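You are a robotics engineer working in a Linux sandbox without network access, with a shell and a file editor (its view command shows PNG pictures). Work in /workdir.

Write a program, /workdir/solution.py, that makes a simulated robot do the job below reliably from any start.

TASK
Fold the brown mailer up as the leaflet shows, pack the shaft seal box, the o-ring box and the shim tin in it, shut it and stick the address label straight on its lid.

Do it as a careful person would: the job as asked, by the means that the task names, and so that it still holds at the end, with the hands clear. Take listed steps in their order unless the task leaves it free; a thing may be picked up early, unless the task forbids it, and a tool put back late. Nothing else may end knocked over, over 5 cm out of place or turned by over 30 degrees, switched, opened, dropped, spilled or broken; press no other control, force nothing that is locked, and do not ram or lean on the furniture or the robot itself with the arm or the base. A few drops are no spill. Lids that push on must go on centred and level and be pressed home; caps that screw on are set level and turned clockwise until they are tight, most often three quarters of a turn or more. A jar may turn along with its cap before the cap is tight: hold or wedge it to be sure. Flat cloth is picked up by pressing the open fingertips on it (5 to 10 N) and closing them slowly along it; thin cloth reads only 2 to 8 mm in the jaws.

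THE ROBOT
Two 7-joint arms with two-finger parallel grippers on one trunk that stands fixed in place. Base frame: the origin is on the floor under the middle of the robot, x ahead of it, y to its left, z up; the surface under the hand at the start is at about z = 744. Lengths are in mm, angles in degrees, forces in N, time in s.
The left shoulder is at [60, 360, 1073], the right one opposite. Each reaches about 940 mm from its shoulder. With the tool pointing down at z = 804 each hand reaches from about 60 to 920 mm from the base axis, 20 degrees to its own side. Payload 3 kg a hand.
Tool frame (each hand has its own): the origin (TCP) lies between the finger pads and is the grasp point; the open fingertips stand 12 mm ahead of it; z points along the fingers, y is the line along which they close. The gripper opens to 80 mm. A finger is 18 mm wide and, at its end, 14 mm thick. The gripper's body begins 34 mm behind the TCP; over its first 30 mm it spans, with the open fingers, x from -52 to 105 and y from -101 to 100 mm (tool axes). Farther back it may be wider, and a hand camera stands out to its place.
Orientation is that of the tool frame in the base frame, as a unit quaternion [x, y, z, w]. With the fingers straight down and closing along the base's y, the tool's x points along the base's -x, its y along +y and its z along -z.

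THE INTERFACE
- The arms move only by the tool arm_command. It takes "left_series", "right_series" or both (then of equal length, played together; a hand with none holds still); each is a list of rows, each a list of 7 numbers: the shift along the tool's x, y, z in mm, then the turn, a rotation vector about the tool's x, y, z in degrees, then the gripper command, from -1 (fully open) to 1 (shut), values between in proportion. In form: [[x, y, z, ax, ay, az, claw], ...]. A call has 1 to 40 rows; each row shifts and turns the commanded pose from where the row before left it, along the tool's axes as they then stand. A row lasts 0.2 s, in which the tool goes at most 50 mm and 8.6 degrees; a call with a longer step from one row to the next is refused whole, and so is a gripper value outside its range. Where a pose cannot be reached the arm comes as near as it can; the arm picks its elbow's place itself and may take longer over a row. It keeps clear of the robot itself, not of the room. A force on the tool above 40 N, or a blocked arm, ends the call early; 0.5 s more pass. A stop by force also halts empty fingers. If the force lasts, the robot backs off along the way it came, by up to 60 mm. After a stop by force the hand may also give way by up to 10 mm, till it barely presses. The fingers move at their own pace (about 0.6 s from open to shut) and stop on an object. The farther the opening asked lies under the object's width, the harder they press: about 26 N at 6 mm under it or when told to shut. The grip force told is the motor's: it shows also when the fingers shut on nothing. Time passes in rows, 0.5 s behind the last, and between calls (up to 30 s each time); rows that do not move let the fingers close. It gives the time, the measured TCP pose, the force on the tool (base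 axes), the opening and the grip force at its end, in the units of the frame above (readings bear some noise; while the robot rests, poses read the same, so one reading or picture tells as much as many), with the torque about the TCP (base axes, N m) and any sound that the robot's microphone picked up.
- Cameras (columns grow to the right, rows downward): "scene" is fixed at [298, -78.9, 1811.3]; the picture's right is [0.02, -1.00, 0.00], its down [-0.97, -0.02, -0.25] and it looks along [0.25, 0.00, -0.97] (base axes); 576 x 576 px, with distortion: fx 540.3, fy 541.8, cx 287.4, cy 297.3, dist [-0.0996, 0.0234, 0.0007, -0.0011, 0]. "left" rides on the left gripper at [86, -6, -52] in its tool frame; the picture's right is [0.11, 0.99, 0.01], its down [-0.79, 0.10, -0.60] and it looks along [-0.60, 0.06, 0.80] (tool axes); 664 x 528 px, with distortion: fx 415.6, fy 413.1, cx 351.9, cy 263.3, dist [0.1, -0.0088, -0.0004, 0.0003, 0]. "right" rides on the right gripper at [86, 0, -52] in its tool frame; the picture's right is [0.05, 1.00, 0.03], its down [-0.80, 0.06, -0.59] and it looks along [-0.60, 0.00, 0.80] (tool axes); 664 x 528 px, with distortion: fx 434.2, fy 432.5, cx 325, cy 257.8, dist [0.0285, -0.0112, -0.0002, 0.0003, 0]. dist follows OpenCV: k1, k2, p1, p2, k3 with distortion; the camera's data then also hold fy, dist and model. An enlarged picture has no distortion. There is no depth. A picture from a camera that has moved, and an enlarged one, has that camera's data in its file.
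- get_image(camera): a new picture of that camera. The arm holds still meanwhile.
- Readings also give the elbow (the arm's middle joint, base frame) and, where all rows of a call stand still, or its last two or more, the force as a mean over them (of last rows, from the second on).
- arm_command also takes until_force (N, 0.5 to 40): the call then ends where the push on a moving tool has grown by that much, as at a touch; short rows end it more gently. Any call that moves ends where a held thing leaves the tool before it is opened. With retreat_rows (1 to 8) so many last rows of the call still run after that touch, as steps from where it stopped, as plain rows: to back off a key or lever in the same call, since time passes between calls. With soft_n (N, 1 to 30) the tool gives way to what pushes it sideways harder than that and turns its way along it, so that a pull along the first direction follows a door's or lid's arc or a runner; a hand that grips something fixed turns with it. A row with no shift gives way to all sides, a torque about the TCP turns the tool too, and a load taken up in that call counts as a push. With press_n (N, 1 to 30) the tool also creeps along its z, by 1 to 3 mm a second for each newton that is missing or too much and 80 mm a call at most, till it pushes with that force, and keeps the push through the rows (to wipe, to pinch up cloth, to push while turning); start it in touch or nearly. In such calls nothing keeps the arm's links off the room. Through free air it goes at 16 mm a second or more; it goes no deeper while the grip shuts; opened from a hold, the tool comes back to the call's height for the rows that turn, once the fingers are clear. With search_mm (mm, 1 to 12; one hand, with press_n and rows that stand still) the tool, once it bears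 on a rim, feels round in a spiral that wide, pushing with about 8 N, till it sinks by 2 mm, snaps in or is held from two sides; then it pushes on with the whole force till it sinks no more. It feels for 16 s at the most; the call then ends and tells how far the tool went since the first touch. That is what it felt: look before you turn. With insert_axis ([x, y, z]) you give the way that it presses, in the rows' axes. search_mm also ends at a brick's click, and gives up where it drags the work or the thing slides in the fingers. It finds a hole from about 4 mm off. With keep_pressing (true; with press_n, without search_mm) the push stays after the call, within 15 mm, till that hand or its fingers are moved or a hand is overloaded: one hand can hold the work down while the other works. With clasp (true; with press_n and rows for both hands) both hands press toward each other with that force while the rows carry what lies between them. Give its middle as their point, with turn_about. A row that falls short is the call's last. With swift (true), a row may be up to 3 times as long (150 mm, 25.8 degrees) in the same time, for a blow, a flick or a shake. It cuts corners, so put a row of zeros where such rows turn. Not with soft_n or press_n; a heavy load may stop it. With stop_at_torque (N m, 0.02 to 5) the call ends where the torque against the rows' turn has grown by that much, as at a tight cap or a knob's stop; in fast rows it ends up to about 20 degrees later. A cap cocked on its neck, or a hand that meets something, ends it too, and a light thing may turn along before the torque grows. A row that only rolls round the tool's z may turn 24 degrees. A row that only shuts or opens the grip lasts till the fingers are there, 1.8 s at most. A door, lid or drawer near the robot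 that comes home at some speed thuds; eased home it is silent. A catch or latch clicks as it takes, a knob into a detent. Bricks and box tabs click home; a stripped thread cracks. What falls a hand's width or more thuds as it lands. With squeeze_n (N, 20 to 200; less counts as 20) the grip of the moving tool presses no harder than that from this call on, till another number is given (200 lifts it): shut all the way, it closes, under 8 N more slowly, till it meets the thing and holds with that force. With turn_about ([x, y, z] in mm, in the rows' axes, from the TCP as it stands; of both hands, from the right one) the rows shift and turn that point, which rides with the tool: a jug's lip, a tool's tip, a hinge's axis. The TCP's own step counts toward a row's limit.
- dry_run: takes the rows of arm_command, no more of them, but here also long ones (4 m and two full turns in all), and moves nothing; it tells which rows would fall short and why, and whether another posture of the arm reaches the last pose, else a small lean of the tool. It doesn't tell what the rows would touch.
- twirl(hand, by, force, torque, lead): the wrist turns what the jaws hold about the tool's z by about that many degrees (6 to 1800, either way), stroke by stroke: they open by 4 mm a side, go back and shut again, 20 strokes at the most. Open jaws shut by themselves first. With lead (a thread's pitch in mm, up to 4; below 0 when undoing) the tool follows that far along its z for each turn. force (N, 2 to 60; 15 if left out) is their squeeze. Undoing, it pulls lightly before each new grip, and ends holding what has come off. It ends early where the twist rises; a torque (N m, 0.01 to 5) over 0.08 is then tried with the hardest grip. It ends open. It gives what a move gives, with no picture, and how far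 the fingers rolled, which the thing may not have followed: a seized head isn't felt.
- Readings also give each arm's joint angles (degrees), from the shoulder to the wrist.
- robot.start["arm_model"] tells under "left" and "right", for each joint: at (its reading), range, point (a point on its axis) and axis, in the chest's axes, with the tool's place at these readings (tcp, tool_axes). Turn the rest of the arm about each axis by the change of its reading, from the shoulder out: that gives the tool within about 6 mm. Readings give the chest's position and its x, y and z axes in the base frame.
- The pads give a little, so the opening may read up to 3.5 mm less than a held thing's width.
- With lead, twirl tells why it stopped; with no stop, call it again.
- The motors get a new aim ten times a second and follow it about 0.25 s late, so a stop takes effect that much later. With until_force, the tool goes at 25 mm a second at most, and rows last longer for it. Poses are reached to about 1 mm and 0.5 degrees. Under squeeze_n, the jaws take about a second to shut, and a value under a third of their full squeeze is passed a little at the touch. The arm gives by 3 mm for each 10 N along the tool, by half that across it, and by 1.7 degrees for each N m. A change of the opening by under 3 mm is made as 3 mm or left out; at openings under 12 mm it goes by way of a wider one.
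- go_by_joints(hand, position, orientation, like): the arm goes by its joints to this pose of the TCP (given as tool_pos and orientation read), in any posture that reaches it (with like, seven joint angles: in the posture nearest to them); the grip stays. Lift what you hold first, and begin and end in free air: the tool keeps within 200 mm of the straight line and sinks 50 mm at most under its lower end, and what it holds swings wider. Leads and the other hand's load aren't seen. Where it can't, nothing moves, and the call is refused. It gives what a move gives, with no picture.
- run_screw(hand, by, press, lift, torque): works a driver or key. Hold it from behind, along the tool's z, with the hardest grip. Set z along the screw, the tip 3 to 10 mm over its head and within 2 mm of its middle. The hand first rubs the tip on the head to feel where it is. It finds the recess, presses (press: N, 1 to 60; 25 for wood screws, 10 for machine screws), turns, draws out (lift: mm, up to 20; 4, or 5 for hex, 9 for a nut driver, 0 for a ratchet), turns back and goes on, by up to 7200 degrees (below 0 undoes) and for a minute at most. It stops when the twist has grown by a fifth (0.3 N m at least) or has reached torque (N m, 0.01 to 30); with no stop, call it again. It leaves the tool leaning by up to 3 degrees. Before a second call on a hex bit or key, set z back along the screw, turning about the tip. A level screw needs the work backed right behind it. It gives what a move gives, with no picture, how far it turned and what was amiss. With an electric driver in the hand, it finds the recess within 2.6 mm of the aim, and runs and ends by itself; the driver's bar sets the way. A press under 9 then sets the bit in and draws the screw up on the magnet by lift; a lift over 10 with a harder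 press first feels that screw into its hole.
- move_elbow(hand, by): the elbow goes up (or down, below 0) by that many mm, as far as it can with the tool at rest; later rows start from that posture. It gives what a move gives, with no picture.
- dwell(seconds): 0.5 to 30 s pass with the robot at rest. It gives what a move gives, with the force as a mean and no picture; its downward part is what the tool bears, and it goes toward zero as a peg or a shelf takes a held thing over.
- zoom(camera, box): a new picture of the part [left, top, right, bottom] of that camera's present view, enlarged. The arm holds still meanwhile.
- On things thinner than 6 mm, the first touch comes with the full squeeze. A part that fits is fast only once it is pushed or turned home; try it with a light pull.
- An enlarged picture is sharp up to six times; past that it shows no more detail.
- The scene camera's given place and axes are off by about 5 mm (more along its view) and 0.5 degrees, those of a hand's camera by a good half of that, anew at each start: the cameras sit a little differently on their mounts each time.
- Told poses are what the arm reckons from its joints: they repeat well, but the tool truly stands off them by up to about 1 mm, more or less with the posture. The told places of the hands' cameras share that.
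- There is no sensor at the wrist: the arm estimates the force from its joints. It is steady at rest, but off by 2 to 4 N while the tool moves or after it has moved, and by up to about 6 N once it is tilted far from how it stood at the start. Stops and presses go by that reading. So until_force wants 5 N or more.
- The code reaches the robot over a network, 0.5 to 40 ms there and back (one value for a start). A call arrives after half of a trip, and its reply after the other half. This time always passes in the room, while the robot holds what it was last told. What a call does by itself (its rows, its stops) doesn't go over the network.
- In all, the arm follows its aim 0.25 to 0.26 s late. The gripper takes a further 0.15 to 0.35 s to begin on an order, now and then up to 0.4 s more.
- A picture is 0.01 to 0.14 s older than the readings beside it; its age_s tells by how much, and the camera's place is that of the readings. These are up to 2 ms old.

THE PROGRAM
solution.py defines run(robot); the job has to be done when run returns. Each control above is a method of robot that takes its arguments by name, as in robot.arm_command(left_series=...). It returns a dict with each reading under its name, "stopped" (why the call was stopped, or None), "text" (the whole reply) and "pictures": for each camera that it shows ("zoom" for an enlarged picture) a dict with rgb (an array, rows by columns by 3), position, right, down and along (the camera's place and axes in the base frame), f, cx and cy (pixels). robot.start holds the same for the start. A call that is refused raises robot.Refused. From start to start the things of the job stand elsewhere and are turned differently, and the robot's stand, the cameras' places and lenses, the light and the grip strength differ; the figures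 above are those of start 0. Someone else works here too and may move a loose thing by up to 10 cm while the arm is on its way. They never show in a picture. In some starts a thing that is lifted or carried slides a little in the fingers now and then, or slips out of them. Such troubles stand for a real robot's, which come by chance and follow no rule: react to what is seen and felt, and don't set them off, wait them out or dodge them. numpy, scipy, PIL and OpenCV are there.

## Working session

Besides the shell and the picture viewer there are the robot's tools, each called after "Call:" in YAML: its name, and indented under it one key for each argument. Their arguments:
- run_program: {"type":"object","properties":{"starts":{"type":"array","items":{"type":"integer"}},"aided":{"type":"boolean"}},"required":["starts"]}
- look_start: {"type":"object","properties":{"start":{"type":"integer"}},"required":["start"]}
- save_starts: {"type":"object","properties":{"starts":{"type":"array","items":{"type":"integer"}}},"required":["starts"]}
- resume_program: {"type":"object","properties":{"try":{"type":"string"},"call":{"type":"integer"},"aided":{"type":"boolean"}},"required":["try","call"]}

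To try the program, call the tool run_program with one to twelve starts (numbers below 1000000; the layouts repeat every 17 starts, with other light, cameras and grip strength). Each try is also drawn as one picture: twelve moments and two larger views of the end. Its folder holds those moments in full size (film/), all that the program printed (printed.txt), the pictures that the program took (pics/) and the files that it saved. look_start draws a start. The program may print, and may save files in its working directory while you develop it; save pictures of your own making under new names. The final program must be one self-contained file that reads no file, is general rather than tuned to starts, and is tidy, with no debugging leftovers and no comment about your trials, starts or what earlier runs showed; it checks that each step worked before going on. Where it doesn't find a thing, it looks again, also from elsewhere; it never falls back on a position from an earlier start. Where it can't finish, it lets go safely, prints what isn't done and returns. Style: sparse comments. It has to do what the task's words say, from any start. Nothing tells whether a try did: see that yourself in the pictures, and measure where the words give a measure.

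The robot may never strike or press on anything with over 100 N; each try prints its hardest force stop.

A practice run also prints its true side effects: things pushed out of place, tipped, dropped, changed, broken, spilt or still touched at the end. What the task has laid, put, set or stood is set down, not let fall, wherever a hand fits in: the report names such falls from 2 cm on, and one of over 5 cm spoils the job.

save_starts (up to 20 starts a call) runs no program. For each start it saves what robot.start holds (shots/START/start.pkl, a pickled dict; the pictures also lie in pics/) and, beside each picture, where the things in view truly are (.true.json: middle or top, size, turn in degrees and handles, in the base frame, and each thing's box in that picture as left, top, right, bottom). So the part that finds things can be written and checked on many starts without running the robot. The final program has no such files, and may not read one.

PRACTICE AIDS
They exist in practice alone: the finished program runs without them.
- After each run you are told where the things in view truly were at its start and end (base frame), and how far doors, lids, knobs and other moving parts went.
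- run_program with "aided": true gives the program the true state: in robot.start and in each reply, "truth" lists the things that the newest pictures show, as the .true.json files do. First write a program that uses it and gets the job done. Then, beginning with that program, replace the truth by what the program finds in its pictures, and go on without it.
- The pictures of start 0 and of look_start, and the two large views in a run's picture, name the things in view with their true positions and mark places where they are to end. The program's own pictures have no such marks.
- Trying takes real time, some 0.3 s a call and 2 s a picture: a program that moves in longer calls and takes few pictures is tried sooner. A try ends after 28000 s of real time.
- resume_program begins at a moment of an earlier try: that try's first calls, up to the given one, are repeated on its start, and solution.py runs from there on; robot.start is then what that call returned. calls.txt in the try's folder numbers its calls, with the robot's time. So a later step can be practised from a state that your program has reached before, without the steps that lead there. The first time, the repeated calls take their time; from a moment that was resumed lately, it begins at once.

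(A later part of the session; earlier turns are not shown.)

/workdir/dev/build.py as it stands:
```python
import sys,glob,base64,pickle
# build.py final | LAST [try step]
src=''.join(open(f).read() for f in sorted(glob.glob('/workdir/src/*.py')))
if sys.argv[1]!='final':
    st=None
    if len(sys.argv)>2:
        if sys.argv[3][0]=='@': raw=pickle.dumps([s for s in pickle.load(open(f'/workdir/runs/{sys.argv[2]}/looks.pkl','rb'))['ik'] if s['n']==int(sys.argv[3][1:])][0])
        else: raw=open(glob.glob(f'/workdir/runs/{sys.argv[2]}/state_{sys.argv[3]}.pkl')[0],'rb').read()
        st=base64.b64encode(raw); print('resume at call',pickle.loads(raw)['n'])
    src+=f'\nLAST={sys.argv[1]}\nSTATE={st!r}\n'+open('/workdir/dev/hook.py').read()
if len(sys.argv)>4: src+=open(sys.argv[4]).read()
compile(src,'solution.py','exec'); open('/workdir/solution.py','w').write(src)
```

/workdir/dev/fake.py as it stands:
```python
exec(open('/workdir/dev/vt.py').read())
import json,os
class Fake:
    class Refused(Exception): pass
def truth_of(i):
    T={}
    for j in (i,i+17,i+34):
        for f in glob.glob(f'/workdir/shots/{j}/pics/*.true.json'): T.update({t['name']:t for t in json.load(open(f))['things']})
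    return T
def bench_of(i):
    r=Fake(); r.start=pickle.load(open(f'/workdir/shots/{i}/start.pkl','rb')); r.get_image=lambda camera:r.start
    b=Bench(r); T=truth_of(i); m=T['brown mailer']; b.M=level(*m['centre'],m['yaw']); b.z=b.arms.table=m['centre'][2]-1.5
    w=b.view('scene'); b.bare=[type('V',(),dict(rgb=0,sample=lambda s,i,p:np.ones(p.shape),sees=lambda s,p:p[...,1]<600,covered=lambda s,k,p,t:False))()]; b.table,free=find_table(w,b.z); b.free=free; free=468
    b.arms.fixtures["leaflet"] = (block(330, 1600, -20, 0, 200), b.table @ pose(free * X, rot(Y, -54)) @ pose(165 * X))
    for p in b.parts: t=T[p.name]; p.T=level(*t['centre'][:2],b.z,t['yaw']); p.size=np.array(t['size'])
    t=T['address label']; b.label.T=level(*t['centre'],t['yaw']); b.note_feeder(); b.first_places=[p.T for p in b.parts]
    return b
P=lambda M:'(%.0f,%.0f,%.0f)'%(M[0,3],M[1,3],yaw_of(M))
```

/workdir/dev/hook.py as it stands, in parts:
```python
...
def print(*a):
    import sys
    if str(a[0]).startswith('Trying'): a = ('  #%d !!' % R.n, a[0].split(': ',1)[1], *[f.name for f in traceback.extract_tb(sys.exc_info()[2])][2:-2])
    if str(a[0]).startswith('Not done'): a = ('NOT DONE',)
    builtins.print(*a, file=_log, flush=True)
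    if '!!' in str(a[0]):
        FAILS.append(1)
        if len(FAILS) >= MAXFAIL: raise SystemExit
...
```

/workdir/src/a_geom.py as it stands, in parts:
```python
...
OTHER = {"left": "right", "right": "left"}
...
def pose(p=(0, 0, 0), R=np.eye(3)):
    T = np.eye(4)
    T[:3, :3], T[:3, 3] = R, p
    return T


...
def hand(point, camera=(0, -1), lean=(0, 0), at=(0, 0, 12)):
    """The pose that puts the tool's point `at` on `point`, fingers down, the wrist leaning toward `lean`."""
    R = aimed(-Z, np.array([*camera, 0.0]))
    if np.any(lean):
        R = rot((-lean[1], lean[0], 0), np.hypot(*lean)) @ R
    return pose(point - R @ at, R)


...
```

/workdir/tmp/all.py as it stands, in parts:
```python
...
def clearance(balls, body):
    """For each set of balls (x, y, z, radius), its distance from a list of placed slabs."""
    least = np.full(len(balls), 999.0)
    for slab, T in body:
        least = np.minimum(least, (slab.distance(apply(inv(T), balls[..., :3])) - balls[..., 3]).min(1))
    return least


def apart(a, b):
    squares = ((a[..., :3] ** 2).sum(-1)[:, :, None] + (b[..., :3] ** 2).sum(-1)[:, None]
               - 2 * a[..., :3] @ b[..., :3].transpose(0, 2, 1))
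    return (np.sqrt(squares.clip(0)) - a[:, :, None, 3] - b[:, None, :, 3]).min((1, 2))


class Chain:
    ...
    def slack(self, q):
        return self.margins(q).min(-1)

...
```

```bash
cd /workdir && dev/ed <<'EOF'
@@@
        if np.abs(postures[2] - postures[0]).max() > min(chain.slack(postures[0]) - 12, 14) and (first - start) * (end - start) > 0:
===
        worthwhile = np.abs(postures[2] - postures[0]).max() > min(chain.slack(postures[0]) - 12, 14)
        if worthwhile and (first - start) * (end - start) > 0:
@@@
        return pose(foot + 89.7 * X + 40 * (c * X + s * inward) + (33 - 3 * end) * rise + clear * behind - R @ [0, 47, 12], R)
===
        point = foot + 89.7 * X + 40 * (c * X + s * inward) + (33 - 3 * end) * rise + clear * behind
        return pose(point - R @ [0, 47, 12], R)
@@@
        cost = ((25 - clearance(outline, self.arms.fixtures.values())).clip(0) / 4) ** 2 + ((20 - floor).clip(0) / 6) ** 2
===
        cost = ((25 - clearance(outline, self.arms.fixtures.values())).clip(0) / 4) ** 2
        cost += ((20 - floor).clip(0) / 6) ** 2
@@@
        for tools in ([hand(spot + 50 * Z, (-1, 1)) for spot in spots],
                      *([pose(t * (spot - part.T[:3, 3])) @ self.arms.aim["left"] for spot in spots] for t in (0.5, 1))):
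===
        carrying = [[pose(t * (spot - part.T[:3, 3])) @ self.arms.aim["left"] for spot in spots] for t in (0.5, 1)]
        for tools in (*carrying, [hand(spot + 50 * Z, (-1, 1)) for spot in spots]):
@@@
    swivels, options = np.arange(0, 56, 5), []
    for side, h in ((1, "right"), (-1, "left")):
        chain, cost = bench.arms.chain[h], swivels / 10 - side
===
    arms, swivels, options = bench.arms, np.arange(0, 56, 5), []
    for side, h in ((1, "right"), (-1, "left")):
        chain, cost = arms.chain[h], swivels / 10 - side
@@@
            room = np.minimum(clearance(balls, [bench.arms.fixtures["stand"]]), apart(balls, bench.arms.chain[OTHER[h]].shoulder))
===
            room = np.minimum(clearance(balls, [arms.fixtures["stand"]]), apart(balls, arms.chain[OTHER[h]].shoulder))
EOF
awk 'length>120 {print FILENAME": "FNR": "$0}' src/*.py; OMP_NUM_THREADS=1 python3 dev/kin.py "[13]" && python3 dev/build.py 13 && python3 -c "
print([(s,s%17) for s in range(119,136)])"
```

```text
13 t720 e27 JJ.0.1aa r1 label13l(-160,81,10)r(165,-84,10) .2.3a.4.5.6.7.8a.9a.10a.11.12.13
[(119, 0), (120, 1), (121, 2), (122, 3), (123, 4), (124, 5), (125, 6), (126, 7), (127, 8), (128, 9), (129, 10), (130, 11), (131, 12), (132, 13), (133, 14), (134, 15), (135, 16)]
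```

Call:
run_program:
  starts: [123,126,127,128,129,130,131,132,134,135,122,125]
  aided: true

```text
start 123: the program ran to its end; ended at 979 s after 674 calls; force stops 0; side effects: none; picture: runs/090_start123/film.png
truly, at the start (base frame, mm): brown mailer middle [380.0, -17.0, 735.0], turned -104.0 degrees; shaft seal box middle [433.0, 348.0, 743.0], turned 133.0 degrees; brown mailer inside top [384.0, -18.0, 737.0], turned -104.0 degrees; o-ring box middle [620.0, 299.0, 742.0], turned 139.0 degrees; shim tin middle [624.0, 193.0, 743.0], turned 170.0 degrees; address label middle [527.0, -319.0, 809.0], turned -120.0 degrees; brown mailer left inner wall middle [427.0, 172.0, 735.0], turned to 0.0 degrees (shut 90.0, open 0.0); brown mailer left wall top middle [418.0, 138.0, 735.0], turned to 0.0 degrees (shut 90.0, open 0.0); brown mailer left outer wall middle [410.0, 105.0, 735.0], turned to -0.0 degrees (shut 90.0, open 0.0); brown mailer left back ear middle [494.0, 74.0, 735.0], turned to 0.0 degrees (shut 90.0, open 0.0); brown mailer right lid wing middle [529.0, -162.0, 735.0], turned to 0.0 degrees (shut 90.0, open 0.0); label feeder middle [562.0, -339.0, 771.0], turned -120.0 degrees; brown mailer right back ear middle [438.0, -151.0, 735.0], turned to 0.0 degrees (shut 90.0, open 0.0); brown mailer left front ear middle [321.0, 117.0, 735.0], turned to -0.0 degrees (shut 90.0, open 0.0); brown mailer lid middle [554.0, -60.0, 735.0], turned to -0.0 degrees (shut 90.0, open 0.0); brown mailer left lid wing middle [580.0, 42.0, 735.0], turned to 0.0 degrees (shut 90.0, open 0.0)
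truly, at the end (base frame, mm): brown mailer middle [498.0, -50.0, 735.0], turned -106.0 degrees; address label middle [488.0, -68.0, 798.0], turned -106.0 degrees; label feeder middle [562.0, -339.0, 771.0], turned -120.0 degrees; brown mailer left wall top middle [522.0, 37.0, 799.0], turned to 83.4 degrees (shut 90.0, open 0.0); brown mailer right wall top middle [473.0, -137.0, 799.0], turned to 81.4 degrees (shut 90.0, open 0.0); brown mailer left outer wall middle [523.0, 40.0, 767.0], turned to 89.6 degrees (shut 90.0, open 0.0); brown mailer left lid wing middle [521.0, 29.0, 773.0], turned to 89.1 degrees (shut 90.0, open 0.0); brown mailer left inner wall middle [521.0, 33.0, 768.0], turned to 95.9 degrees (shut 90.0, open 0.0); brown mailer right outer wall middle [472.0, -140.0, 767.0], turned to 89.6 degrees (shut 90.0, open 0.0); brown mailer right lid wing middle [476.0, -129.0, 773.0], turned to 89.1 degrees (shut 90.0, open 0.0); brown mailer right inner wall middle [474.0, -133.0, 768.0], turned to 97.9 degrees (shut 90.0, open 0.0); brown mailer lid middle [498.0, -50.0, 796.0], turned to 91.2 degrees (shut 90.0, open 0.0); brown mailer front wall middle [441.0, -34.0, 766.0], turned to 89.3 degrees (shut 90.0, open 0.0); brown mailer tuck flap middle [443.0, -35.0, 766.0], turned to 88.4 degrees (shut 90.0, open 0.0); brown mailer back wall middle [554.0, -66.0, 767.0], turned to 91.1 degrees (shut 90.0, open 0.0)
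truly, parts that move: brown mailer left inner wall turns from 90 (shut) to 0 (open) degrees: 0 at the start, 0 to 98.3 on the way, 95.9 at the end; brown mailer left wall top turns from 90 (shut) to 0 (open) degrees: 0 at the start, 0 to 99.2 on the way, 83.4 at the end; brown mailer left outer wall turns from 90 (shut) to 0 (open) degrees: -0 at the start, -0 to 90.3 on the way, 89.6 at the end; brown mailer left back ear turns from 90 (shut) to 0 (open) degrees: 0 at the start, -37.4 to 154.1 on the way, 89.5 at the end; brown mailer right lid wing turns from 90 (shut) to 0 (open) degrees: 0 at the start, 0 to 150.2 on the way, 89.1 at the end; brown mailer right back ear turns from 90 (shut) to 0 (open) degrees: 0 at the start, -37.4 to 152 on the way, 89.5 at the end; brown mailer left front ear turns from 90 (shut) to 0 (open) degrees: -0 at the start, -0 to 152.7 on the way, 89.5 at the end; brown mailer lid turns from 90 (shut) to 0 (open) degrees: -0 at the start, -116.8 to 91.5 on the way, 91.2 at the end

start 126: the program ran to its end; ended at 949 s after 618 calls; force stops 0; side effects: none; picture: runs/090_start126/film.png
truly, at the start (base frame, mm): brown mailer middle [514.0, 74.0, 741.0], turned -38.0 degrees; shaft seal box middle [425.0, 507.0, 748.0], turned 66.0 degrees; brown mailer inside top [516.0, 77.0, 743.0], turned -38.0 degrees; o-ring box middle [595.0, 405.0, 749.0], turned 22.0 degrees; shim tin middle [422.0, 332.0, 749.0], turned -151.0 degrees; address label middle [715.0, -159.0, 815.0], turned -78.0 degrees; brown mailer right front ear middle [550.0, -68.0, 741.0], turned to -0.0 degrees (shut 90.0, open 0.0); brown mailer front wall middle [458.0, 3.0, 741.0], turned to 0.0 degrees (shut 90.0, open 0.0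); brown mailer right outer wall middle [612.0, -3.0, 741.0], turned to -0.0 degrees (shut 90.0, open 0.0); brown mailer right wall top middle [640.0, -24.0, 741.0], turned to 0.0 degrees (shut 90.0, open 0.0); brown mailer left front ear middle [367.0, 76.0, 741.0], turned to -0.0 degrees (shut 90.0, open 0.0); brown mailer right inner wall middle [667.0, -46.0, 741.0], turned to 0.0 degrees (shut 90.0, open 0.0); brown mailer left lid wing middle [542.0, 281.0, 741.0], turned to 0.0 degrees (shut 90.0, open 0.0); brown mailer right back ear middle [660.0, 73.0, 741.0], turned to 0.0 degrees (shut 90.0, open 0.0); brown mailer left outer wall middle [416.0, 152.0, 741.0], turned to -0.0 degrees (shut 90.0, open 0.0); brown mailer back wall middle [570.0, 146.0, 741.0], turned to -0.0 degrees (shut 90.0, open 0.0)
truly, at the end (base frame, mm): brown mailer middle [497.0, 130.0, 741.0], turned -122.0 degrees; address label middle [486.0, 113.0, 804.0], turned -122.0 degrees; brown mailer left wall top middle [545.0, 206.0, 805.0], turned to 86.7 degrees (shut 90.0, open 0.0); brown mailer left front ear middle [517.0, 224.0, 772.0], turned to 89.5 degrees (shut 90.0, open 0.0); brown mailer right wall top middle [449.0, 53.0, 805.0], turned to 79.8 degrees (shut 90.0, open 0.0); brown mailer left lid wing middle [541.0, 199.0, 779.0], turned to 89.1 degrees (shut 90.0, open 0.0); brown mailer left outer wall middle [546.0, 209.0, 773.0], turned to 89.6 degrees (shut 90.0, open 0.0); brown mailer left inner wall middle [543.0, 203.0, 774.0], turned to 92.6 degrees (shut 90.0, open 0.0); brown mailer right outer wall middle [447.0, 51.0, 773.0], turned to 89.6 degrees (shut 90.0, open 0.0); brown mailer lid middle [497.0, 130.0, 802.0], turned to 91.1 degrees (shut 90.0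, open 0.0); brown mailer right lid wing middle [453.0, 60.0, 779.0], turned to 89.1 degrees (shut 90.0, open 0.0); brown mailer front wall middle [446.0, 161.0, 773.0], turned to 89.2 degrees (shut 90.0, open 0.0); brown mailer right inner wall middle [451.0, 57.0, 775.0], turned to 99.4 degrees (shut 90.0, open 0.0); brown mailer tuck flap middle [449.0, 160.0, 772.0], turned to 88.5 degrees (shut 90.0, open 0.0); brown mailer right front ear middle [421.0, 71.0, 772.0], turned to 89.5 degrees (shut 90.0, open 0.0); label feeder middle [754.0, -151.0, 777.0], turned -78.0 degrees
truly, parts that move: brown mailer right front ear turns from 90 (shut) to 0 (open) degrees: -0 at the start, -0 to 152.2 on the way, 89.5 at the end; brown mailer front wall turns from 90 (shut) to 0 (open) degrees: 0 at the start, 0 to 127.2 on the way, 89.2 at the end; brown mailer right outer wall turns from 90 (shut) to 0 (open) degrees: -0 at the start, -0 to 90.4 on the way, 89.6 at the end; brown mailer right wall top turns from 90 (shut) to 0 (open) degrees: 0 at the start, 0 to 94.7 on the way, 79.8 at the end; brown mailer left front ear turns from 90 (shut) to 0 (open) degrees: -0 at the start, -0 to 154.4 on the way, 89.5 at the end; brown mailer right inner wall turns from 90 (shut) to 0 (open) degrees: 0 at the start, 0 to 109.5 on the way, 99.4 at the end; brown mailer left lid wing turns from 90 (shut) to 0 (open) degrees: 0 at the start, -0.3 to 156.9 on the way, 89.1 at the end; brown mailer right back ear turns from 90 (shut) to 0 (open) degrees: 0 at the start, -28.3 to 148.6 on the way, 89.5 at the end

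start 127: the program ran to its end; ended at 957 s after 637 calls; force stops 1, the hardest at 44 N; side effects: none; picture: runs/090_start127/film.png
truly, at the start (base frame, mm): brown mailer middle [427.0, 191.0, 745.0], turned -91.0 degrees; shaft seal box middle [556.0, 434.0, 752.0], turned 62.0 degrees; brown mailer inside top [431.0, 191.0, 746.0], turned -91.0 degrees; o-ring box middle [361.0, 470.0, 751.0], turned 55.0 degrees; shim tin middle [445.0, 505.0, 752.0], turned -96.0 degrees; address label middle [456.0, -200.0, 818.0], turned -78.0 degrees; brown mailer right back ear middle [515.0, 74.0, 745.0], turned to 0.0 degrees (shut 90.0, open 0.0); brown mailer right outer wall middle [425.0, 66.0, 745.0], turned to -0.0 degrees (shut 90.0, open 0.0); brown mailer right wall top middle [425.0, 31.0, 745.0], turned to 0.0 degrees (shut 90.0, open 0.0); brown mailer back wall middle [517.0, 190.0, 745.0], turned to -0.0 degrees (shut 90.0, open 0.0); brown mailer right inner wall middle [425.0, -4.0, 745.0], turned to 0.0 degrees (shut 90.0, open 0.0); brown mailer right lid wing middle [606.0, 83.0, 745.0], turned to 0.0 degrees (shut 90.0, open 0.0); brown mailer right front ear middle [336.0, 75.0, 745.0], turned to -0.0 degrees (shut 90.0, open 0.0); brown mailer left inner wall middle [428.0, 385.0, 745.0], turned to 0.0 degrees (shut 90.0, open 0.0); brown mailer lid middle [606.0, 189.0, 745.0], turned to -0.0 degrees (shut 90.0, open 0.0); brown mailer front wall middle [336.0, 192.0, 745.0], turned to 0.0 degrees (shut 90.0, open 0.0)
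truly, at the end (base frame, mm): brown mailer middle [527.0, 38.0, 745.0], turned -106.0 degrees; address label middle [521.0, 19.0, 807.0], turned -105.0 degrees; label feeder middle [496.0, -191.0, 781.0], turned -78.0 degrees; brown mailer left wall top middle [552.0, 125.0, 808.0], turned to 81.3 degrees (shut 90.0, open 0.0); brown mailer right wall top middle [503.0, -49.0, 808.0], turned to 78.6 degrees (shut 90.0, open 0.0); brown mailer left outer wall middle [553.0, 128.0, 776.0], turned to 89.6 degrees (shut 90.0, open 0.0); brown mailer left lid wing middle [550.0, 116.0, 782.0], turned to 91.2 degrees (shut 90.0, open 0.0); brown mailer left inner wall middle [551.0, 121.0, 778.0], turned to 98.0 degrees (shut 90.0, open 0.0); brown mailer right outer wall middle [502.0, -52.0, 776.0], turned to 89.7 degrees (shut 90.0, open 0.0); brown mailer right lid wing middle [506.0, -41.0, 782.0], turned to 90.7 degrees (shut 90.0, open 0.0); brown mailer right inner wall middle [504.0, -45.0, 778.0], turned to 100.7 degrees (shut 90.0, open 0.0); brown mailer lid middle [528.0, 38.0, 805.0], turned to 91.3 degrees (shut 90.0, open 0.0); brown mailer front wall middle [470.0, 54.0, 776.0], turned to 89.4 degrees (shut 90.0, open 0.0); brown mailer tuck flap middle [473.0, 53.0, 775.0], turned to 88.3 degrees (shut 90.0, open 0.0); brown mailer back wall middle [584.0, 22.0, 776.0], turned to 91.0 degrees (shut 90.0, open 0.0); mailer leaflet middle [873.0, 226.0, 876.0], turned -84.0 degrees
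truly, parts that move: brown mailer right back ear turns from 90 (shut) to 0 (open) degrees: 0 at the start, -34.6 to 148.7 on the way, 89.5 at the end; brown mailer right outer wall turns from 90 (shut) to 0 (open) degrees: -0 at the start, -2.5 to 90.4 on the way, 89.7 at the end; brown mailer right wall top turns from 90 (shut) to 0 (open) degrees: 0 at the start, 0 to 92.5 on the way, 78.6 at the end; brown mailer back wall turns from 90 (shut) to 0 (open) degrees: -0 at the start, -0 to 149.9 on the way, 91 at the end; brown mailer right inner wall turns from 90 (shut) to 0 (open) degrees: 0 at the start, 0 to 110.3 on the way, 100.7 at the end; brown mailer right lid wing turns from 90 (shut) to 0 (open) degrees: 0 at the start, 0 to 154.1 on the way, 90.7 at the end; brown mailer right front ear turns from 90 (shut) to 0 (open) degrees: -0 at the start, -0 to 155.7 on the way, 89.5 at the end; brown mailer left inner wall turns from 90 (shut) to 0 (open) degrees: 0 at the start, 0 to 110.2 on the way, 98 at the end

start 128: the program ran to its end; ended at 962 s after 629 calls; force stops 0; side effects: none; picture: runs/090_start128/film.png
truly, at the start (base frame, mm): brown mailer middle [428.0, 21.0, 747.0], turned -133.0 degrees; shaft seal box middle [662.0, 98.0, 755.0], turned -39.0 degrees; brown mailer inside top [431.0, 19.0, 749.0], turned -133.0 degrees; o-ring box middle [685.0, 197.0, 754.0], turned 125.0 degrees; shim tin middle [495.0, 338.0, 754.0], turned -146.0 degrees; address label middle [561.0, -312.0, 821.0], turned -131.0 degrees; label feeder middle [592.0, -338.0, 783.0], turned -131.0 degrees; brown mailer tuck flap middle [623.0, -158.0, 747.0], turned to -0.0 degrees (shut 90.0, open 0.0); brown mailer right lid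 wing middle [489.0, -178.0, 747.0], turned to 0.0 degrees (shut 90.0, open 0.0); brown mailer lid middle [560.0, -100.0, 747.0], turned to -0.0 degrees (shut 90.0, open 0.0); brown mailer right back ear middle [415.0, -124.0, 747.0], turned to 0.0 degrees (shut 90.0, open 0.0); brown mailer back wall middle [495.0, -40.0, 747.0], turned to -0.0 degrees (shut 90.0, open 0.0); brown mailer left lid wing middle [632.0, -23.0, 747.0], turned to 0.0 degrees (shut 90.0, open 0.0); brown mailer left inner wall middle [559.0, 164.0, 747.0], turned to 0.0 degrees (shut 90.0, open 0.0); brown mailer left wall top middle [536.0, 139.0, 747.0], turned to 0.0 degrees (shut 90.0, open 0.0); brown mailer left front ear middle [441.0, 167.0, 747.0], turned to -0.0 degrees (shut 90.0, open 0.0)
truly, at the end (base frame, mm): brown mailer middle [528.0, 38.0, 747.0], turned -107.0 degrees; address label middle [521.0, 19.0, 810.0], turned -107.0 degrees; label feeder middle [591.0, -338.0, 783.0], turned -131.0 degrees; brown mailer left wall top middle [554.0, 124.0, 811.0], turned to 80.7 degrees (shut 90.0, open 0.0); brown mailer right wall top middle [501.0, -48.0, 811.0], turned to 80.5 degrees (shut 90.0, open 0.0); brown mailer left outer wall middle [555.0, 128.0, 779.0], turned to 89.6 degrees (shut 90.0, open 0.0); brown mailer left lid wing middle [552.0, 116.0, 784.0], turned to 91.0 degrees (shut 90.0, open 0.0); brown mailer left inner wall middle [553.0, 121.0, 780.0], turned to 98.5 degrees (shut 90.0, open 0.0); brown mailer right outer wall middle [500.0, -51.0, 779.0], turned to 89.6 degrees (shut 90.0, open 0.0); brown mailer right lid wing middle [504.0, -41.0, 784.0], turned to 89.1 degrees (shut 90.0, open 0.0); brown mailer right inner wall middle [503.0, -45.0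, 780.0], turned to 98.8 degrees (shut 90.0, open 0.0); brown mailer lid middle [528.0, 38.0, 808.0], turned to 91.3 degrees (shut 90.0, open 0.0); brown mailer front wall middle [471.0, 55.0, 778.0], turned to 89.4 degrees (shut 90.0, open 0.0); brown mailer tuck flap middle [474.0, 54.0, 777.0], turned to 88.3 degrees (shut 90.0, open 0.0); brown mailer back wall middle [584.0, 21.0, 779.0], turned to 91.0 degrees (shut 90.0, open 0.0); mailer leaflet middle [870.0, -139.0, 878.0], turned -103.0 degrees
truly, parts that move: brown mailer tuck flap turns from 90 (shut) to 0 (open) degrees: -0 at the start, -0.4 to 133 on the way, 88.3 at the end; brown mailer right lid wing turns from 90 (shut) to 0 (open) degrees: 0 at the start, 0 to 147.8 on the way, 89.1 at the end; brown mailer lid turns from 90 (shut) to 0 (open) degrees: -0 at the start, -115 to 91.5 on the way, 91.3 at the end; brown mailer right back ear turns from 90 (shut) to 0 (open) degrees: 0 at the start, -28.4 to 151.4 on the way, 89.5 at the end; brown mailer back wall turns from 90 (shut) to 0 (open) degrees: -0 at the start, -0 to 148.3 on the way, 91 at the end; brown mailer left lid wing turns from 90 (shut) to 0 (open) degrees: 0 at the start, 0 to 156.3 on the way, 91 at the end; brown mailer left inner wall turns from 90 (shut) to 0 (open) degrees: 0 at the start, 0 to 110.2 on the way, 98.5 at the end; brown mailer left wall top turns from 90 (shut) to 0 (open) degrees: 0 at the start, -0.2 to 98.1 on the way, 80.7 at the end

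start 129: the program ran to its end; ended at 1002 s after 664 calls; force stops 1, the hardest at 62 N; side effects: none; picture: runs/090_start129/film.png
truly, at the start (base frame, mm): brown mailer middle [544.0, -34.0, 748.0], turned -107.0 degrees; shaft seal box middle [747.0, 170.0, 756.0], turned 139.0 degrees; brown mailer inside top [548.0, -35.0, 750.0], turned -107.0 degrees; o-ring box middle [519.0, 348.0, 756.0], turned 135.0 degrees; shim tin middle [700.0, 289.0, 756.0], turned 71.0 degrees; address label middle [570.0, -322.0, 822.0], turned -106.0 degrees; brown mailer right outer wall middle [507.0, -153.0, 748.0], turned to -0.0 degrees (shut 90.0, open 0.0); brown mailer right wall top middle [497.0, -186.0, 748.0], turned to 0.0 degrees (shut 90.0, open 0.0); brown mailer right inner wall middle [486.0, -219.0, 748.0], turned to 0.0 degrees (shut 90.0, open 0.0); brown mailer right back ear middle [595.0, -171.0, 748.0], turned to 0.0 degrees (shut 90.0, open 0.0); brown mailer right front ear middle [424.0, -118.0, 748.0], turned to -0.0 degrees (shut 90.0, open 0.0); brown mailer left inner wall middle [602.0, 152.0, 748.0], turned to 0.0 degrees (shut 90.0, open 0.0); brown mailer back wall middle [631.0, -61.0, 748.0], turned to -0.0 degrees (shut 90.0, open 0.0); brown mailer front wall middle [458.0, -7.0, 748.0], turned to 0.0 degrees (shut 90.0, open 0.0); brown mailer left wall top middle [592.0, 119.0, 748.0], turned to 0.0 degrees (shut 90.0, open 0.0); label feeder middle [609.0, -333.0, 784.0], turned -106.0 degrees
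truly, at the end (base frame, mm): brown mailer middle [529.0, 8.0, 748.0], turned -105.0 degrees; address label middle [522.0, -12.0, 811.0], turned -106.0 degrees; label feeder middle [609.0, -333.0, 784.0], turned -106.0 degrees; brown mailer left wall top middle [553.0, 95.0, 812.0], turned to 80.8 degrees (shut 90.0, open 0.0); brown mailer right wall top middle [505.0, -79.0, 812.0], turned to 82.0 degrees (shut 90.0, open 0.0); brown mailer left front ear middle [521.0, 104.0, 779.0], turned to 89.5 degrees (shut 90.0, open 0.0); brown mailer left outer wall middle [553.0, 98.0, 780.0], turned to 89.6 degrees (shut 90.0, open 0.0); brown mailer left lid wing middle [551.0, 87.0, 786.0], turned to 89.5 degrees (shut 90.0, open 0.0); brown mailer left inner wall middle [552.0, 92.0, 781.0], turned to 98.4 degrees (shut 90.0, open 0.0); brown mailer right outer wall middle [504.0, -82.0, 780.0], turned to 89.6 degrees (shut 90.0, open 0.0); brown mailer right lid wing middle [508.0, -71.0, 786.0], turned to 89.1 degrees (shut 90.0, open 0.0); brown mailer right inner wall middle [506.0, -75.0, 781.0], turned to 97.3 degrees (shut 90.0, open 0.0); brown mailer lid middle [529.0, 8.0, 809.0], turned to 91.3 degrees (shut 90.0, open 0.0); brown mailer front wall middle [471.0, 24.0, 780.0], turned to 89.4 degrees (shut 90.0, open 0.0); brown mailer tuck flap middle [474.0, 23.0, 779.0], turned to 88.3 degrees (shut 90.0, open 0.0); brown mailer back wall middle [585.0, -7.0, 780.0], turned to 91.0 degrees (shut 90.0, open 0.0)
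truly, parts that move: brown mailer right outer wall turns from 90 (shut) to 0 (open) degrees: -0 at the start, -0.1 to 90.4 on the way, 89.6 at the end; brown mailer right wall top turns from 90 (shut) to 0 (open) degrees: 0 at the start, -0.1 to 97.4 on the way, 82 at the end; brown mailer right inner wall turns from 90 (shut) to 0 (open) degrees: 0 at the start, -0.1 to 109.5 on the way, 97.3 at the end; brown mailer right back ear turns from 90 (shut) to 0 (open) degrees: 0 at the start, -35.5 to 149.8 on the way, 89.5 at the end; brown mailer right front ear turns from 90 (shut) to 0 (open) degrees: -0 at the start, -0 to 150.4 on the way, 89.5 at the end; brown mailer left inner wall turns from 90 (shut) to 0 (open) degrees: 0 at the start, 0 to 109.7 on the way, 98.4 at the end; brown mailer back wall turns from 90 (shut) to 0 (open) degrees: -0 at the start, -0.1 to 150.1 on the way, 91 at the end; brown mailer front wall turns from 90 (shut) to 0 (open) degrees: 0 at the start, 0 to 127.8 on the way, 89.4 at the end

start 130: the program ran to its end; ended at 1018 s after 659 calls; force stops 0; side effects: none; picture: runs/090_start130/film.png
truly, at the start (base frame, mm): brown mailer middle [562.0, -6.0, 743.0], turned -120.0 degrees; shaft seal box middle [830.0, 296.0, 750.0], turned 180.0 degrees; brown mailer inside top [566.0, -8.0, 744.0], turned -120.0 degrees; o-ring box middle [757.0, 395.0, 750.0], turned -178.0 degrees; shim tin middle [783.0, 175.0, 749.0], turned -115.0 degrees; address label middle [566.0, -310.0, 816.0], turned -92.0 degrees; brown mailer left front ear middle [544.0, 139.0, 743.0], turned to -0.0 degrees (shut 90.0, open 0.0); label feeder middle [606.0, -312.0, 779.0], turned -92.0 degrees; brown mailer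 left inner wall middle [660.0, 161.0, 743.0], turned to 0.0 degrees (shut 90.0, open 0.0); brown mailer left wall top middle [643.0, 132.0, 743.0], turned to 0.0 degrees (shut 90.0, open 0.0); brown mailer right lid wing middle [664.0, -188.0, 743.0], turned to 0.0 degrees (shut 90.0, open 0.0); brown mailer left outer wall middle [625.0, 102.0, 743.0], turned to -0.0 degrees (shut 90.0, open 0.0); brown mailer right back ear middle [580.0, -151.0, 743.0], turned to 0.0 degrees (shut 90.0, open 0.0); brown mailer lid middle [717.0, -97.0, 743.0], turned to -0.0 degrees (shut 90.0, open 0.0); brown mailer front wall middle [484.0, 40.0, 743.0], turned to 0.0 degrees (shut 90.0, open 0.0); brown mailer right wall top middle [481.0, -144.0, 743.0], turned to 0.0 degrees (shut 90.0, open 0.0)
truly, at the end (base frame, mm): brown mailer middle [527.0, 11.0, 743.0], turned -106.0 degrees; address label middle [520.0, -7.0, 805.0], turned -106.0 degrees; label feeder middle [606.0, -312.0, 779.0], turned -92.0 degrees; brown mailer left wall top middle [551.0, 98.0, 806.0], turned to 82.0 degrees (shut 90.0, open 0.0); brown mailer right wall top middle [503.0, -76.0, 806.0], turned to 80.7 degrees (shut 90.0, open 0.0); brown mailer left outer wall middle [552.0, 101.0, 775.0], turned to 89.6 degrees (shut 90.0, open 0.0); brown mailer left lid wing middle [550.0, 90.0, 780.0], turned to 89.1 degrees (shut 90.0, open 0.0); brown mailer left inner wall middle [550.0, 94.0, 776.0], turned to 97.2 degrees (shut 90.0, open 0.0); brown mailer right outer wall middle [502.0, -79.0, 775.0], turned to 89.6 degrees (shut 90.0, open 0.0); brown mailer right lid wing middle [506.0, -69.0, 780.0], turned to 89.1 degrees (shut 90.0, open 0.0); brown mailer right inner wall middle [504.0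, -73.0, 776.0], turned to 98.5 degrees (shut 90.0, open 0.0); brown mailer lid middle [528.0, 11.0, 803.0], turned to 91.3 degrees (shut 90.0, open 0.0); brown mailer front wall middle [470.0, 27.0, 774.0], turned to 89.4 degrees (shut 90.0, open 0.0); brown mailer tuck flap middle [473.0, 26.0, 773.0], turned to 88.3 degrees (shut 90.0, open 0.0); brown mailer back wall middle [583.0, -5.0, 774.0], turned to 91.0 degrees (shut 90.0, open 0.0)
truly, parts that move: brown mailer left front ear turns from 90 (shut) to 0 (open) degrees: -0 at the start, -0 to 151.3 on the way, 89.5 at the end; brown mailer left inner wall turns from 90 (shut) to 0 (open) degrees: 0 at the start, 0 to 109.7 on the way, 97.2 at the end; brown mailer left wall top turns from 90 (shut) to 0 (open) degrees: 0 at the start, -0.2 to 99 on the way, 82 at the end; brown mailer right lid wing turns from 90 (shut) to 0 (open) degrees: 0 at the start, 0 to 149.3 on the way, 89.1 at the end; brown mailer left outer wall turns from 90 (shut) to 0 (open) degrees: -0 at the start, -0.2 to 90.4 on the way, 89.6 at the end; brown mailer right back ear turns from 90 (shut) to 0 (open) degrees: 0 at the start, -33.6 to 150.3 on the way, 89.5 at the end; brown mailer lid turns from 90 (shut) to 0 (open) degrees: -0 at the start, -115.8 to 91.4 on the way, 91.3 at the end; brown mailer front wall turns from 90 (shut) to 0 (open) degrees: 0 at the start, 0 to 127.8 on the way, 89.4 at the end

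start 131: the program ran to its end; ended at 929 s after 615 calls; force stops 1, the hardest at 40 N; side effects: none; picture: runs/090_start131/film.png
truly, at the start (base frame, mm): brown mailer middle [430.0, -71.0, 734.0], turned -106.0 degrees; shaft seal box middle [740.0, 35.0, 741.0], turned 50.0 degrees; brown mailer inside top [434.0, -72.0, 735.0], turned -106.0 degrees; o-ring box middle [686.0, 101.0, 741.0], turned -1.0 degrees; shim tin middle [547.0, 313.0, 741.0], turned -61.0 degrees; address label middle [523.0, -415.0, 807.0], turned -83.0 degrees; brown mailer left inner wall middle [483.0, 116.0, 734.0], turned to 0.0 degrees (shut 90.0, open 0.0); brown mailer left wall top middle [473.0, 83.0, 734.0], turned to 0.0 degrees (shut 90.0, open 0.0); brown mailer left outer wall middle [464.0, 50.0, 734.0], turned to -0.0 degrees (shut 90.0, open 0.0); label feeder middle [563.0, -410.0, 770.0], turned -83.0 degrees; brown mailer right lid wing middle [575.0, -221.0, 734.0], turned to 0.0 degrees (shut 90.0, open 0.0); brown mailer left back ear middle [547.0, 17.0, 734.0], turned to 0.0 degrees (shut 90.0, open 0.0); brown mailer right back ear middle [485.0, -207.0, 734.0], turned to 0.0 degrees (shut 90.0, open 0.0); brown mailer left front ear middle [376.0, 65.0, 734.0], turned to -0.0 degrees (shut 90.0, open 0.0); brown mailer lid middle [603.0, -119.0, 734.0], turned to -0.0 degrees (shut 90.0, open 0.0); brown mailer right wall top middle [387.0, -225.0, 734.0], turned to 0.0 degrees (shut 90.0, open 0.0)
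truly, at the end (base frame, mm): brown mailer middle [495.0, 41.0, 734.0], turned -121.0 degrees; address label middle [483.0, 24.0, 796.0], turned -121.0 degrees; brown mailer left wall top middle [541.0, 119.0, 797.0], turned to 85.9 degrees (shut 90.0, open 0.0); label feeder middle [563.0, -410.0, 770.0], turned -83.0 degrees; brown mailer left front ear middle [513.0, 135.0, 764.0], turned to 89.5 degrees (shut 90.0, open 0.0); brown mailer right wall top middle [450.0, -37.0, 797.0], turned to 83.1 degrees (shut 90.0, open 0.0); brown mailer left lid wing middle [538.0, 112.0, 771.0], turned to 89.1 degrees (shut 90.0, open 0.0); brown mailer left outer wall middle [543.0, 122.0, 766.0], turned to 89.6 degrees (shut 90.0, open 0.0); brown mailer left inner wall middle [539.0, 115.0, 766.0], turned to 93.4 degrees (shut 90.0, open 0.0); brown mailer right outer wall middle [448.0, -40.0, 766.0], turned to 89.6 degrees (shut 90.0, open 0.0); brown mailer right lid wing middle [455.0, -29.0, 771.0], turned to 92.3 degrees (shut 90.0, open 0.0); brown mailer right inner wall middle [451.0, -33.0, 767.0], turned to 96.2 degrees (shut 90.0, open 0.0); brown mailer lid middle [496.0, 41.0, 794.0], turned to 91.3 degrees (shut 90.0, open 0.0); brown mailer front wall middle [444.0, 71.0, 765.0], turned to 89.4 degrees (shut 90.0, open 0.0); brown mailer tuck flap middle [447.0, 70.0, 764.0], turned to 88.3 degrees (shut 90.0, open 0.0); brown mailer back wall middle [546.0, 11.0, 765.0], turned to 91.0 degrees (shut 90.0, open 0.0)
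truly, parts that move: brown mailer left inner wall turns from 90 (shut) to 0 (open) degrees: 0 at the start, 0 to 109.4 on the way, 93.4 at the end; brown mailer left wall top turns from 90 (shut) to 0 (open) degrees: 0 at the start, -0.2 to 99.2 on the way, 85.9 at the end; brown mailer left outer wall turns from 90 (shut) to 0 (open) degrees: -0 at the start, -0 to 90.3 on the way, 89.6 at the end; brown mailer right lid wing turns from 90 (shut) to 0 (open) degrees: 0 at the start, 0 to 157.1 on the way, 92.3 at the end; brown mailer left back ear turns from 90 (shut) to 0 (open) degrees: 0 at the start, -32.7 to 154.6 on the way, 89.5 at the end; brown mailer right back ear turns from 90 (shut) to 0 (open) degrees: 0 at the start, -32.7 to 151.6 on the way, 89.5 at the end; brown mailer left front ear turns from 90 (shut) to 0 (open) degrees: -0 at the start, -0 to 149.9 on the way, 89.5 at the end; brown mailer lid turns from 90 (shut) to 0 (open) degrees: -0 at the start, -116.5 to 91.5 on the way, 91.3 at the end

start 132: the program ran to its end; ended at 978 s after 634 calls; force stops 0; side effects: none; picture: runs/090_start132/film.png
truly, at the start (base frame, mm): brown mailer middle [561.0, -80.0, 739.0], turned -61.0 degrees; shaft seal box middle [776.0, 191.0, 747.0], turned -49.0 degrees; brown mailer inside top [565.0, -78.0, 741.0], turned -61.0 degrees; o-ring box middle [508.0, 229.0, 746.0], turned -28.0 degrees; shim tin middle [658.0, 246.0, 746.0], turned 53.0 degrees; address label middle [679.0, -348.0, 813.0], turned -109.0 degrees; brown mailer left back ear middle [583.0, 65.0, 739.0], turned to 0.0 degrees (shut 90.0, open 0.0); brown mailer left lid wing middle [668.0, 100.0, 739.0], turned to 0.0 degrees (shut 90.0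, open 0.0); brown mailer left inner wall middle [467.0, 90.0, 739.0], turned to 0.0 degrees (shut 90.0, open 0.0); brown mailer left wall top middle [484.0, 60.0, 739.0], turned to 0.0 degrees (shut 90.0, open 0.0); brown mailer right front ear middle [540.0, -224.0, 739.0], turned to -0.0 degrees (shut 90.0, open 0.0); brown mailer left outer wall middle [501.0, 30.0, 739.0], turned to -0.0 degrees (shut 90.0, open 0.0); brown mailer right outer wall middle [622.0, -189.0, 739.0], turned to -0.0 degrees (shut 90.0, open 0.0); brown mailer right wall top middle [639.0, -219.0, 739.0], turned to 0.0 degrees (shut 90.0, open 0.0); brown mailer front wall middle [482.0, -123.0, 739.0], turned to 0.0 degrees (shut 90.0, open 0.0); brown mailer right inner wall middle [655.0, -249.0, 739.0], turned to 0.0 degrees (shut 90.0, open 0.0)
truly, at the end (base frame, mm): brown mailer middle [527.0, 39.0, 739.0], turned -105.0 degrees; address label middle [522.0, 20.0, 802.0], turned -105.0 degrees; brown mailer left wall top middle [550.0, 126.0, 803.0], turned to 82.2 degrees (shut 90.0, open 0.0); brown mailer right wall top middle [503.0, -49.0, 803.0], turned to 80.5 degrees (shut 90.0, open 0.0); brown mailer left front ear middle [518.0, 134.0, 770.0], turned to 89.5 degrees (shut 90.0, open 0.0); brown mailer left outer wall middle [551.0, 129.0, 771.0], turned to 89.6 degrees (shut 90.0, open 0.0); brown mailer left lid wing middle [548.0, 118.0, 777.0], turned to 89.1 degrees (shut 90.0, open 0.0); brown mailer left inner wall middle [549.0, 122.0, 772.0], turned to 97.0 degrees (shut 90.0, open 0.0); brown mailer right outer wall middle [503.0, -52.0, 771.0], turned to 89.6 degrees (shut 90.0, open 0.0); brown mailer right lid wing middle [506.0, -41.0, 777.0], turned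 to 89.1 degrees (shut 90.0, open 0.0); brown mailer right inner wall middle [504.0, -45.0, 772.0], turned to 98.7 degrees (shut 90.0, open 0.0); label feeder middle [718.0, -361.0, 775.0], turned -109.0 degrees; brown mailer lid middle [527.0, 38.0, 800.0], turned to 91.2 degrees (shut 90.0, open 0.0); brown mailer front wall middle [469.0, 54.0, 771.0], turned to 89.3 degrees (shut 90.0, open 0.0); brown mailer tuck flap middle [472.0, 53.0, 770.0], turned to 88.4 degrees (shut 90.0, open 0.0); brown mailer back wall middle [583.0, 24.0, 771.0], turned to 91.1 degrees (shut 90.0, open 0.0)
truly, parts that move: brown mailer left back ear turns from 90 (shut) to 0 (open) degrees: 0 at the start, -32.5 to 156.2 on the way, 89.5 at the end; brown mailer left lid wing turns from 90 (shut) to 0 (open) degrees: 0 at the start, -0.5 to 148.9 on the way, 89.1 at the end; brown mailer left inner wall turns from 90 (shut) to 0 (open) degrees: 0 at the start, 0 to 109.2 on the way, 97 at the end; brown mailer left wall top turns from 90 (shut) to 0 (open) degrees: 0 at the start, -0.2 to 99 on the way, 82.2 at the end; brown mailer right front ear turns from 90 (shut) to 0 (open) degrees: -0 at the start, -0 to 151.6 on the way, 89.5 at the end; brown mailer left outer wall turns from 90 (shut) to 0 (open) degrees: -0 at the start, -0.1 to 90.2 on the way, 89.6 at the end; brown mailer right outer wall turns from 90 (shut) to 0 (open) degrees: -0 at the start, -0 to 90.4 on the way, 89.6 at the end; brown mailer right wall top turns from 90 (shut) to 0 (open) degrees: 0 at the start, 0 to 94.2 on the way, 80.5 at the end

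start 134: the program ran to its end; ended at 993 s after 658 calls; force stops 0; side effects: none; picture: runs/090_start134/film.png
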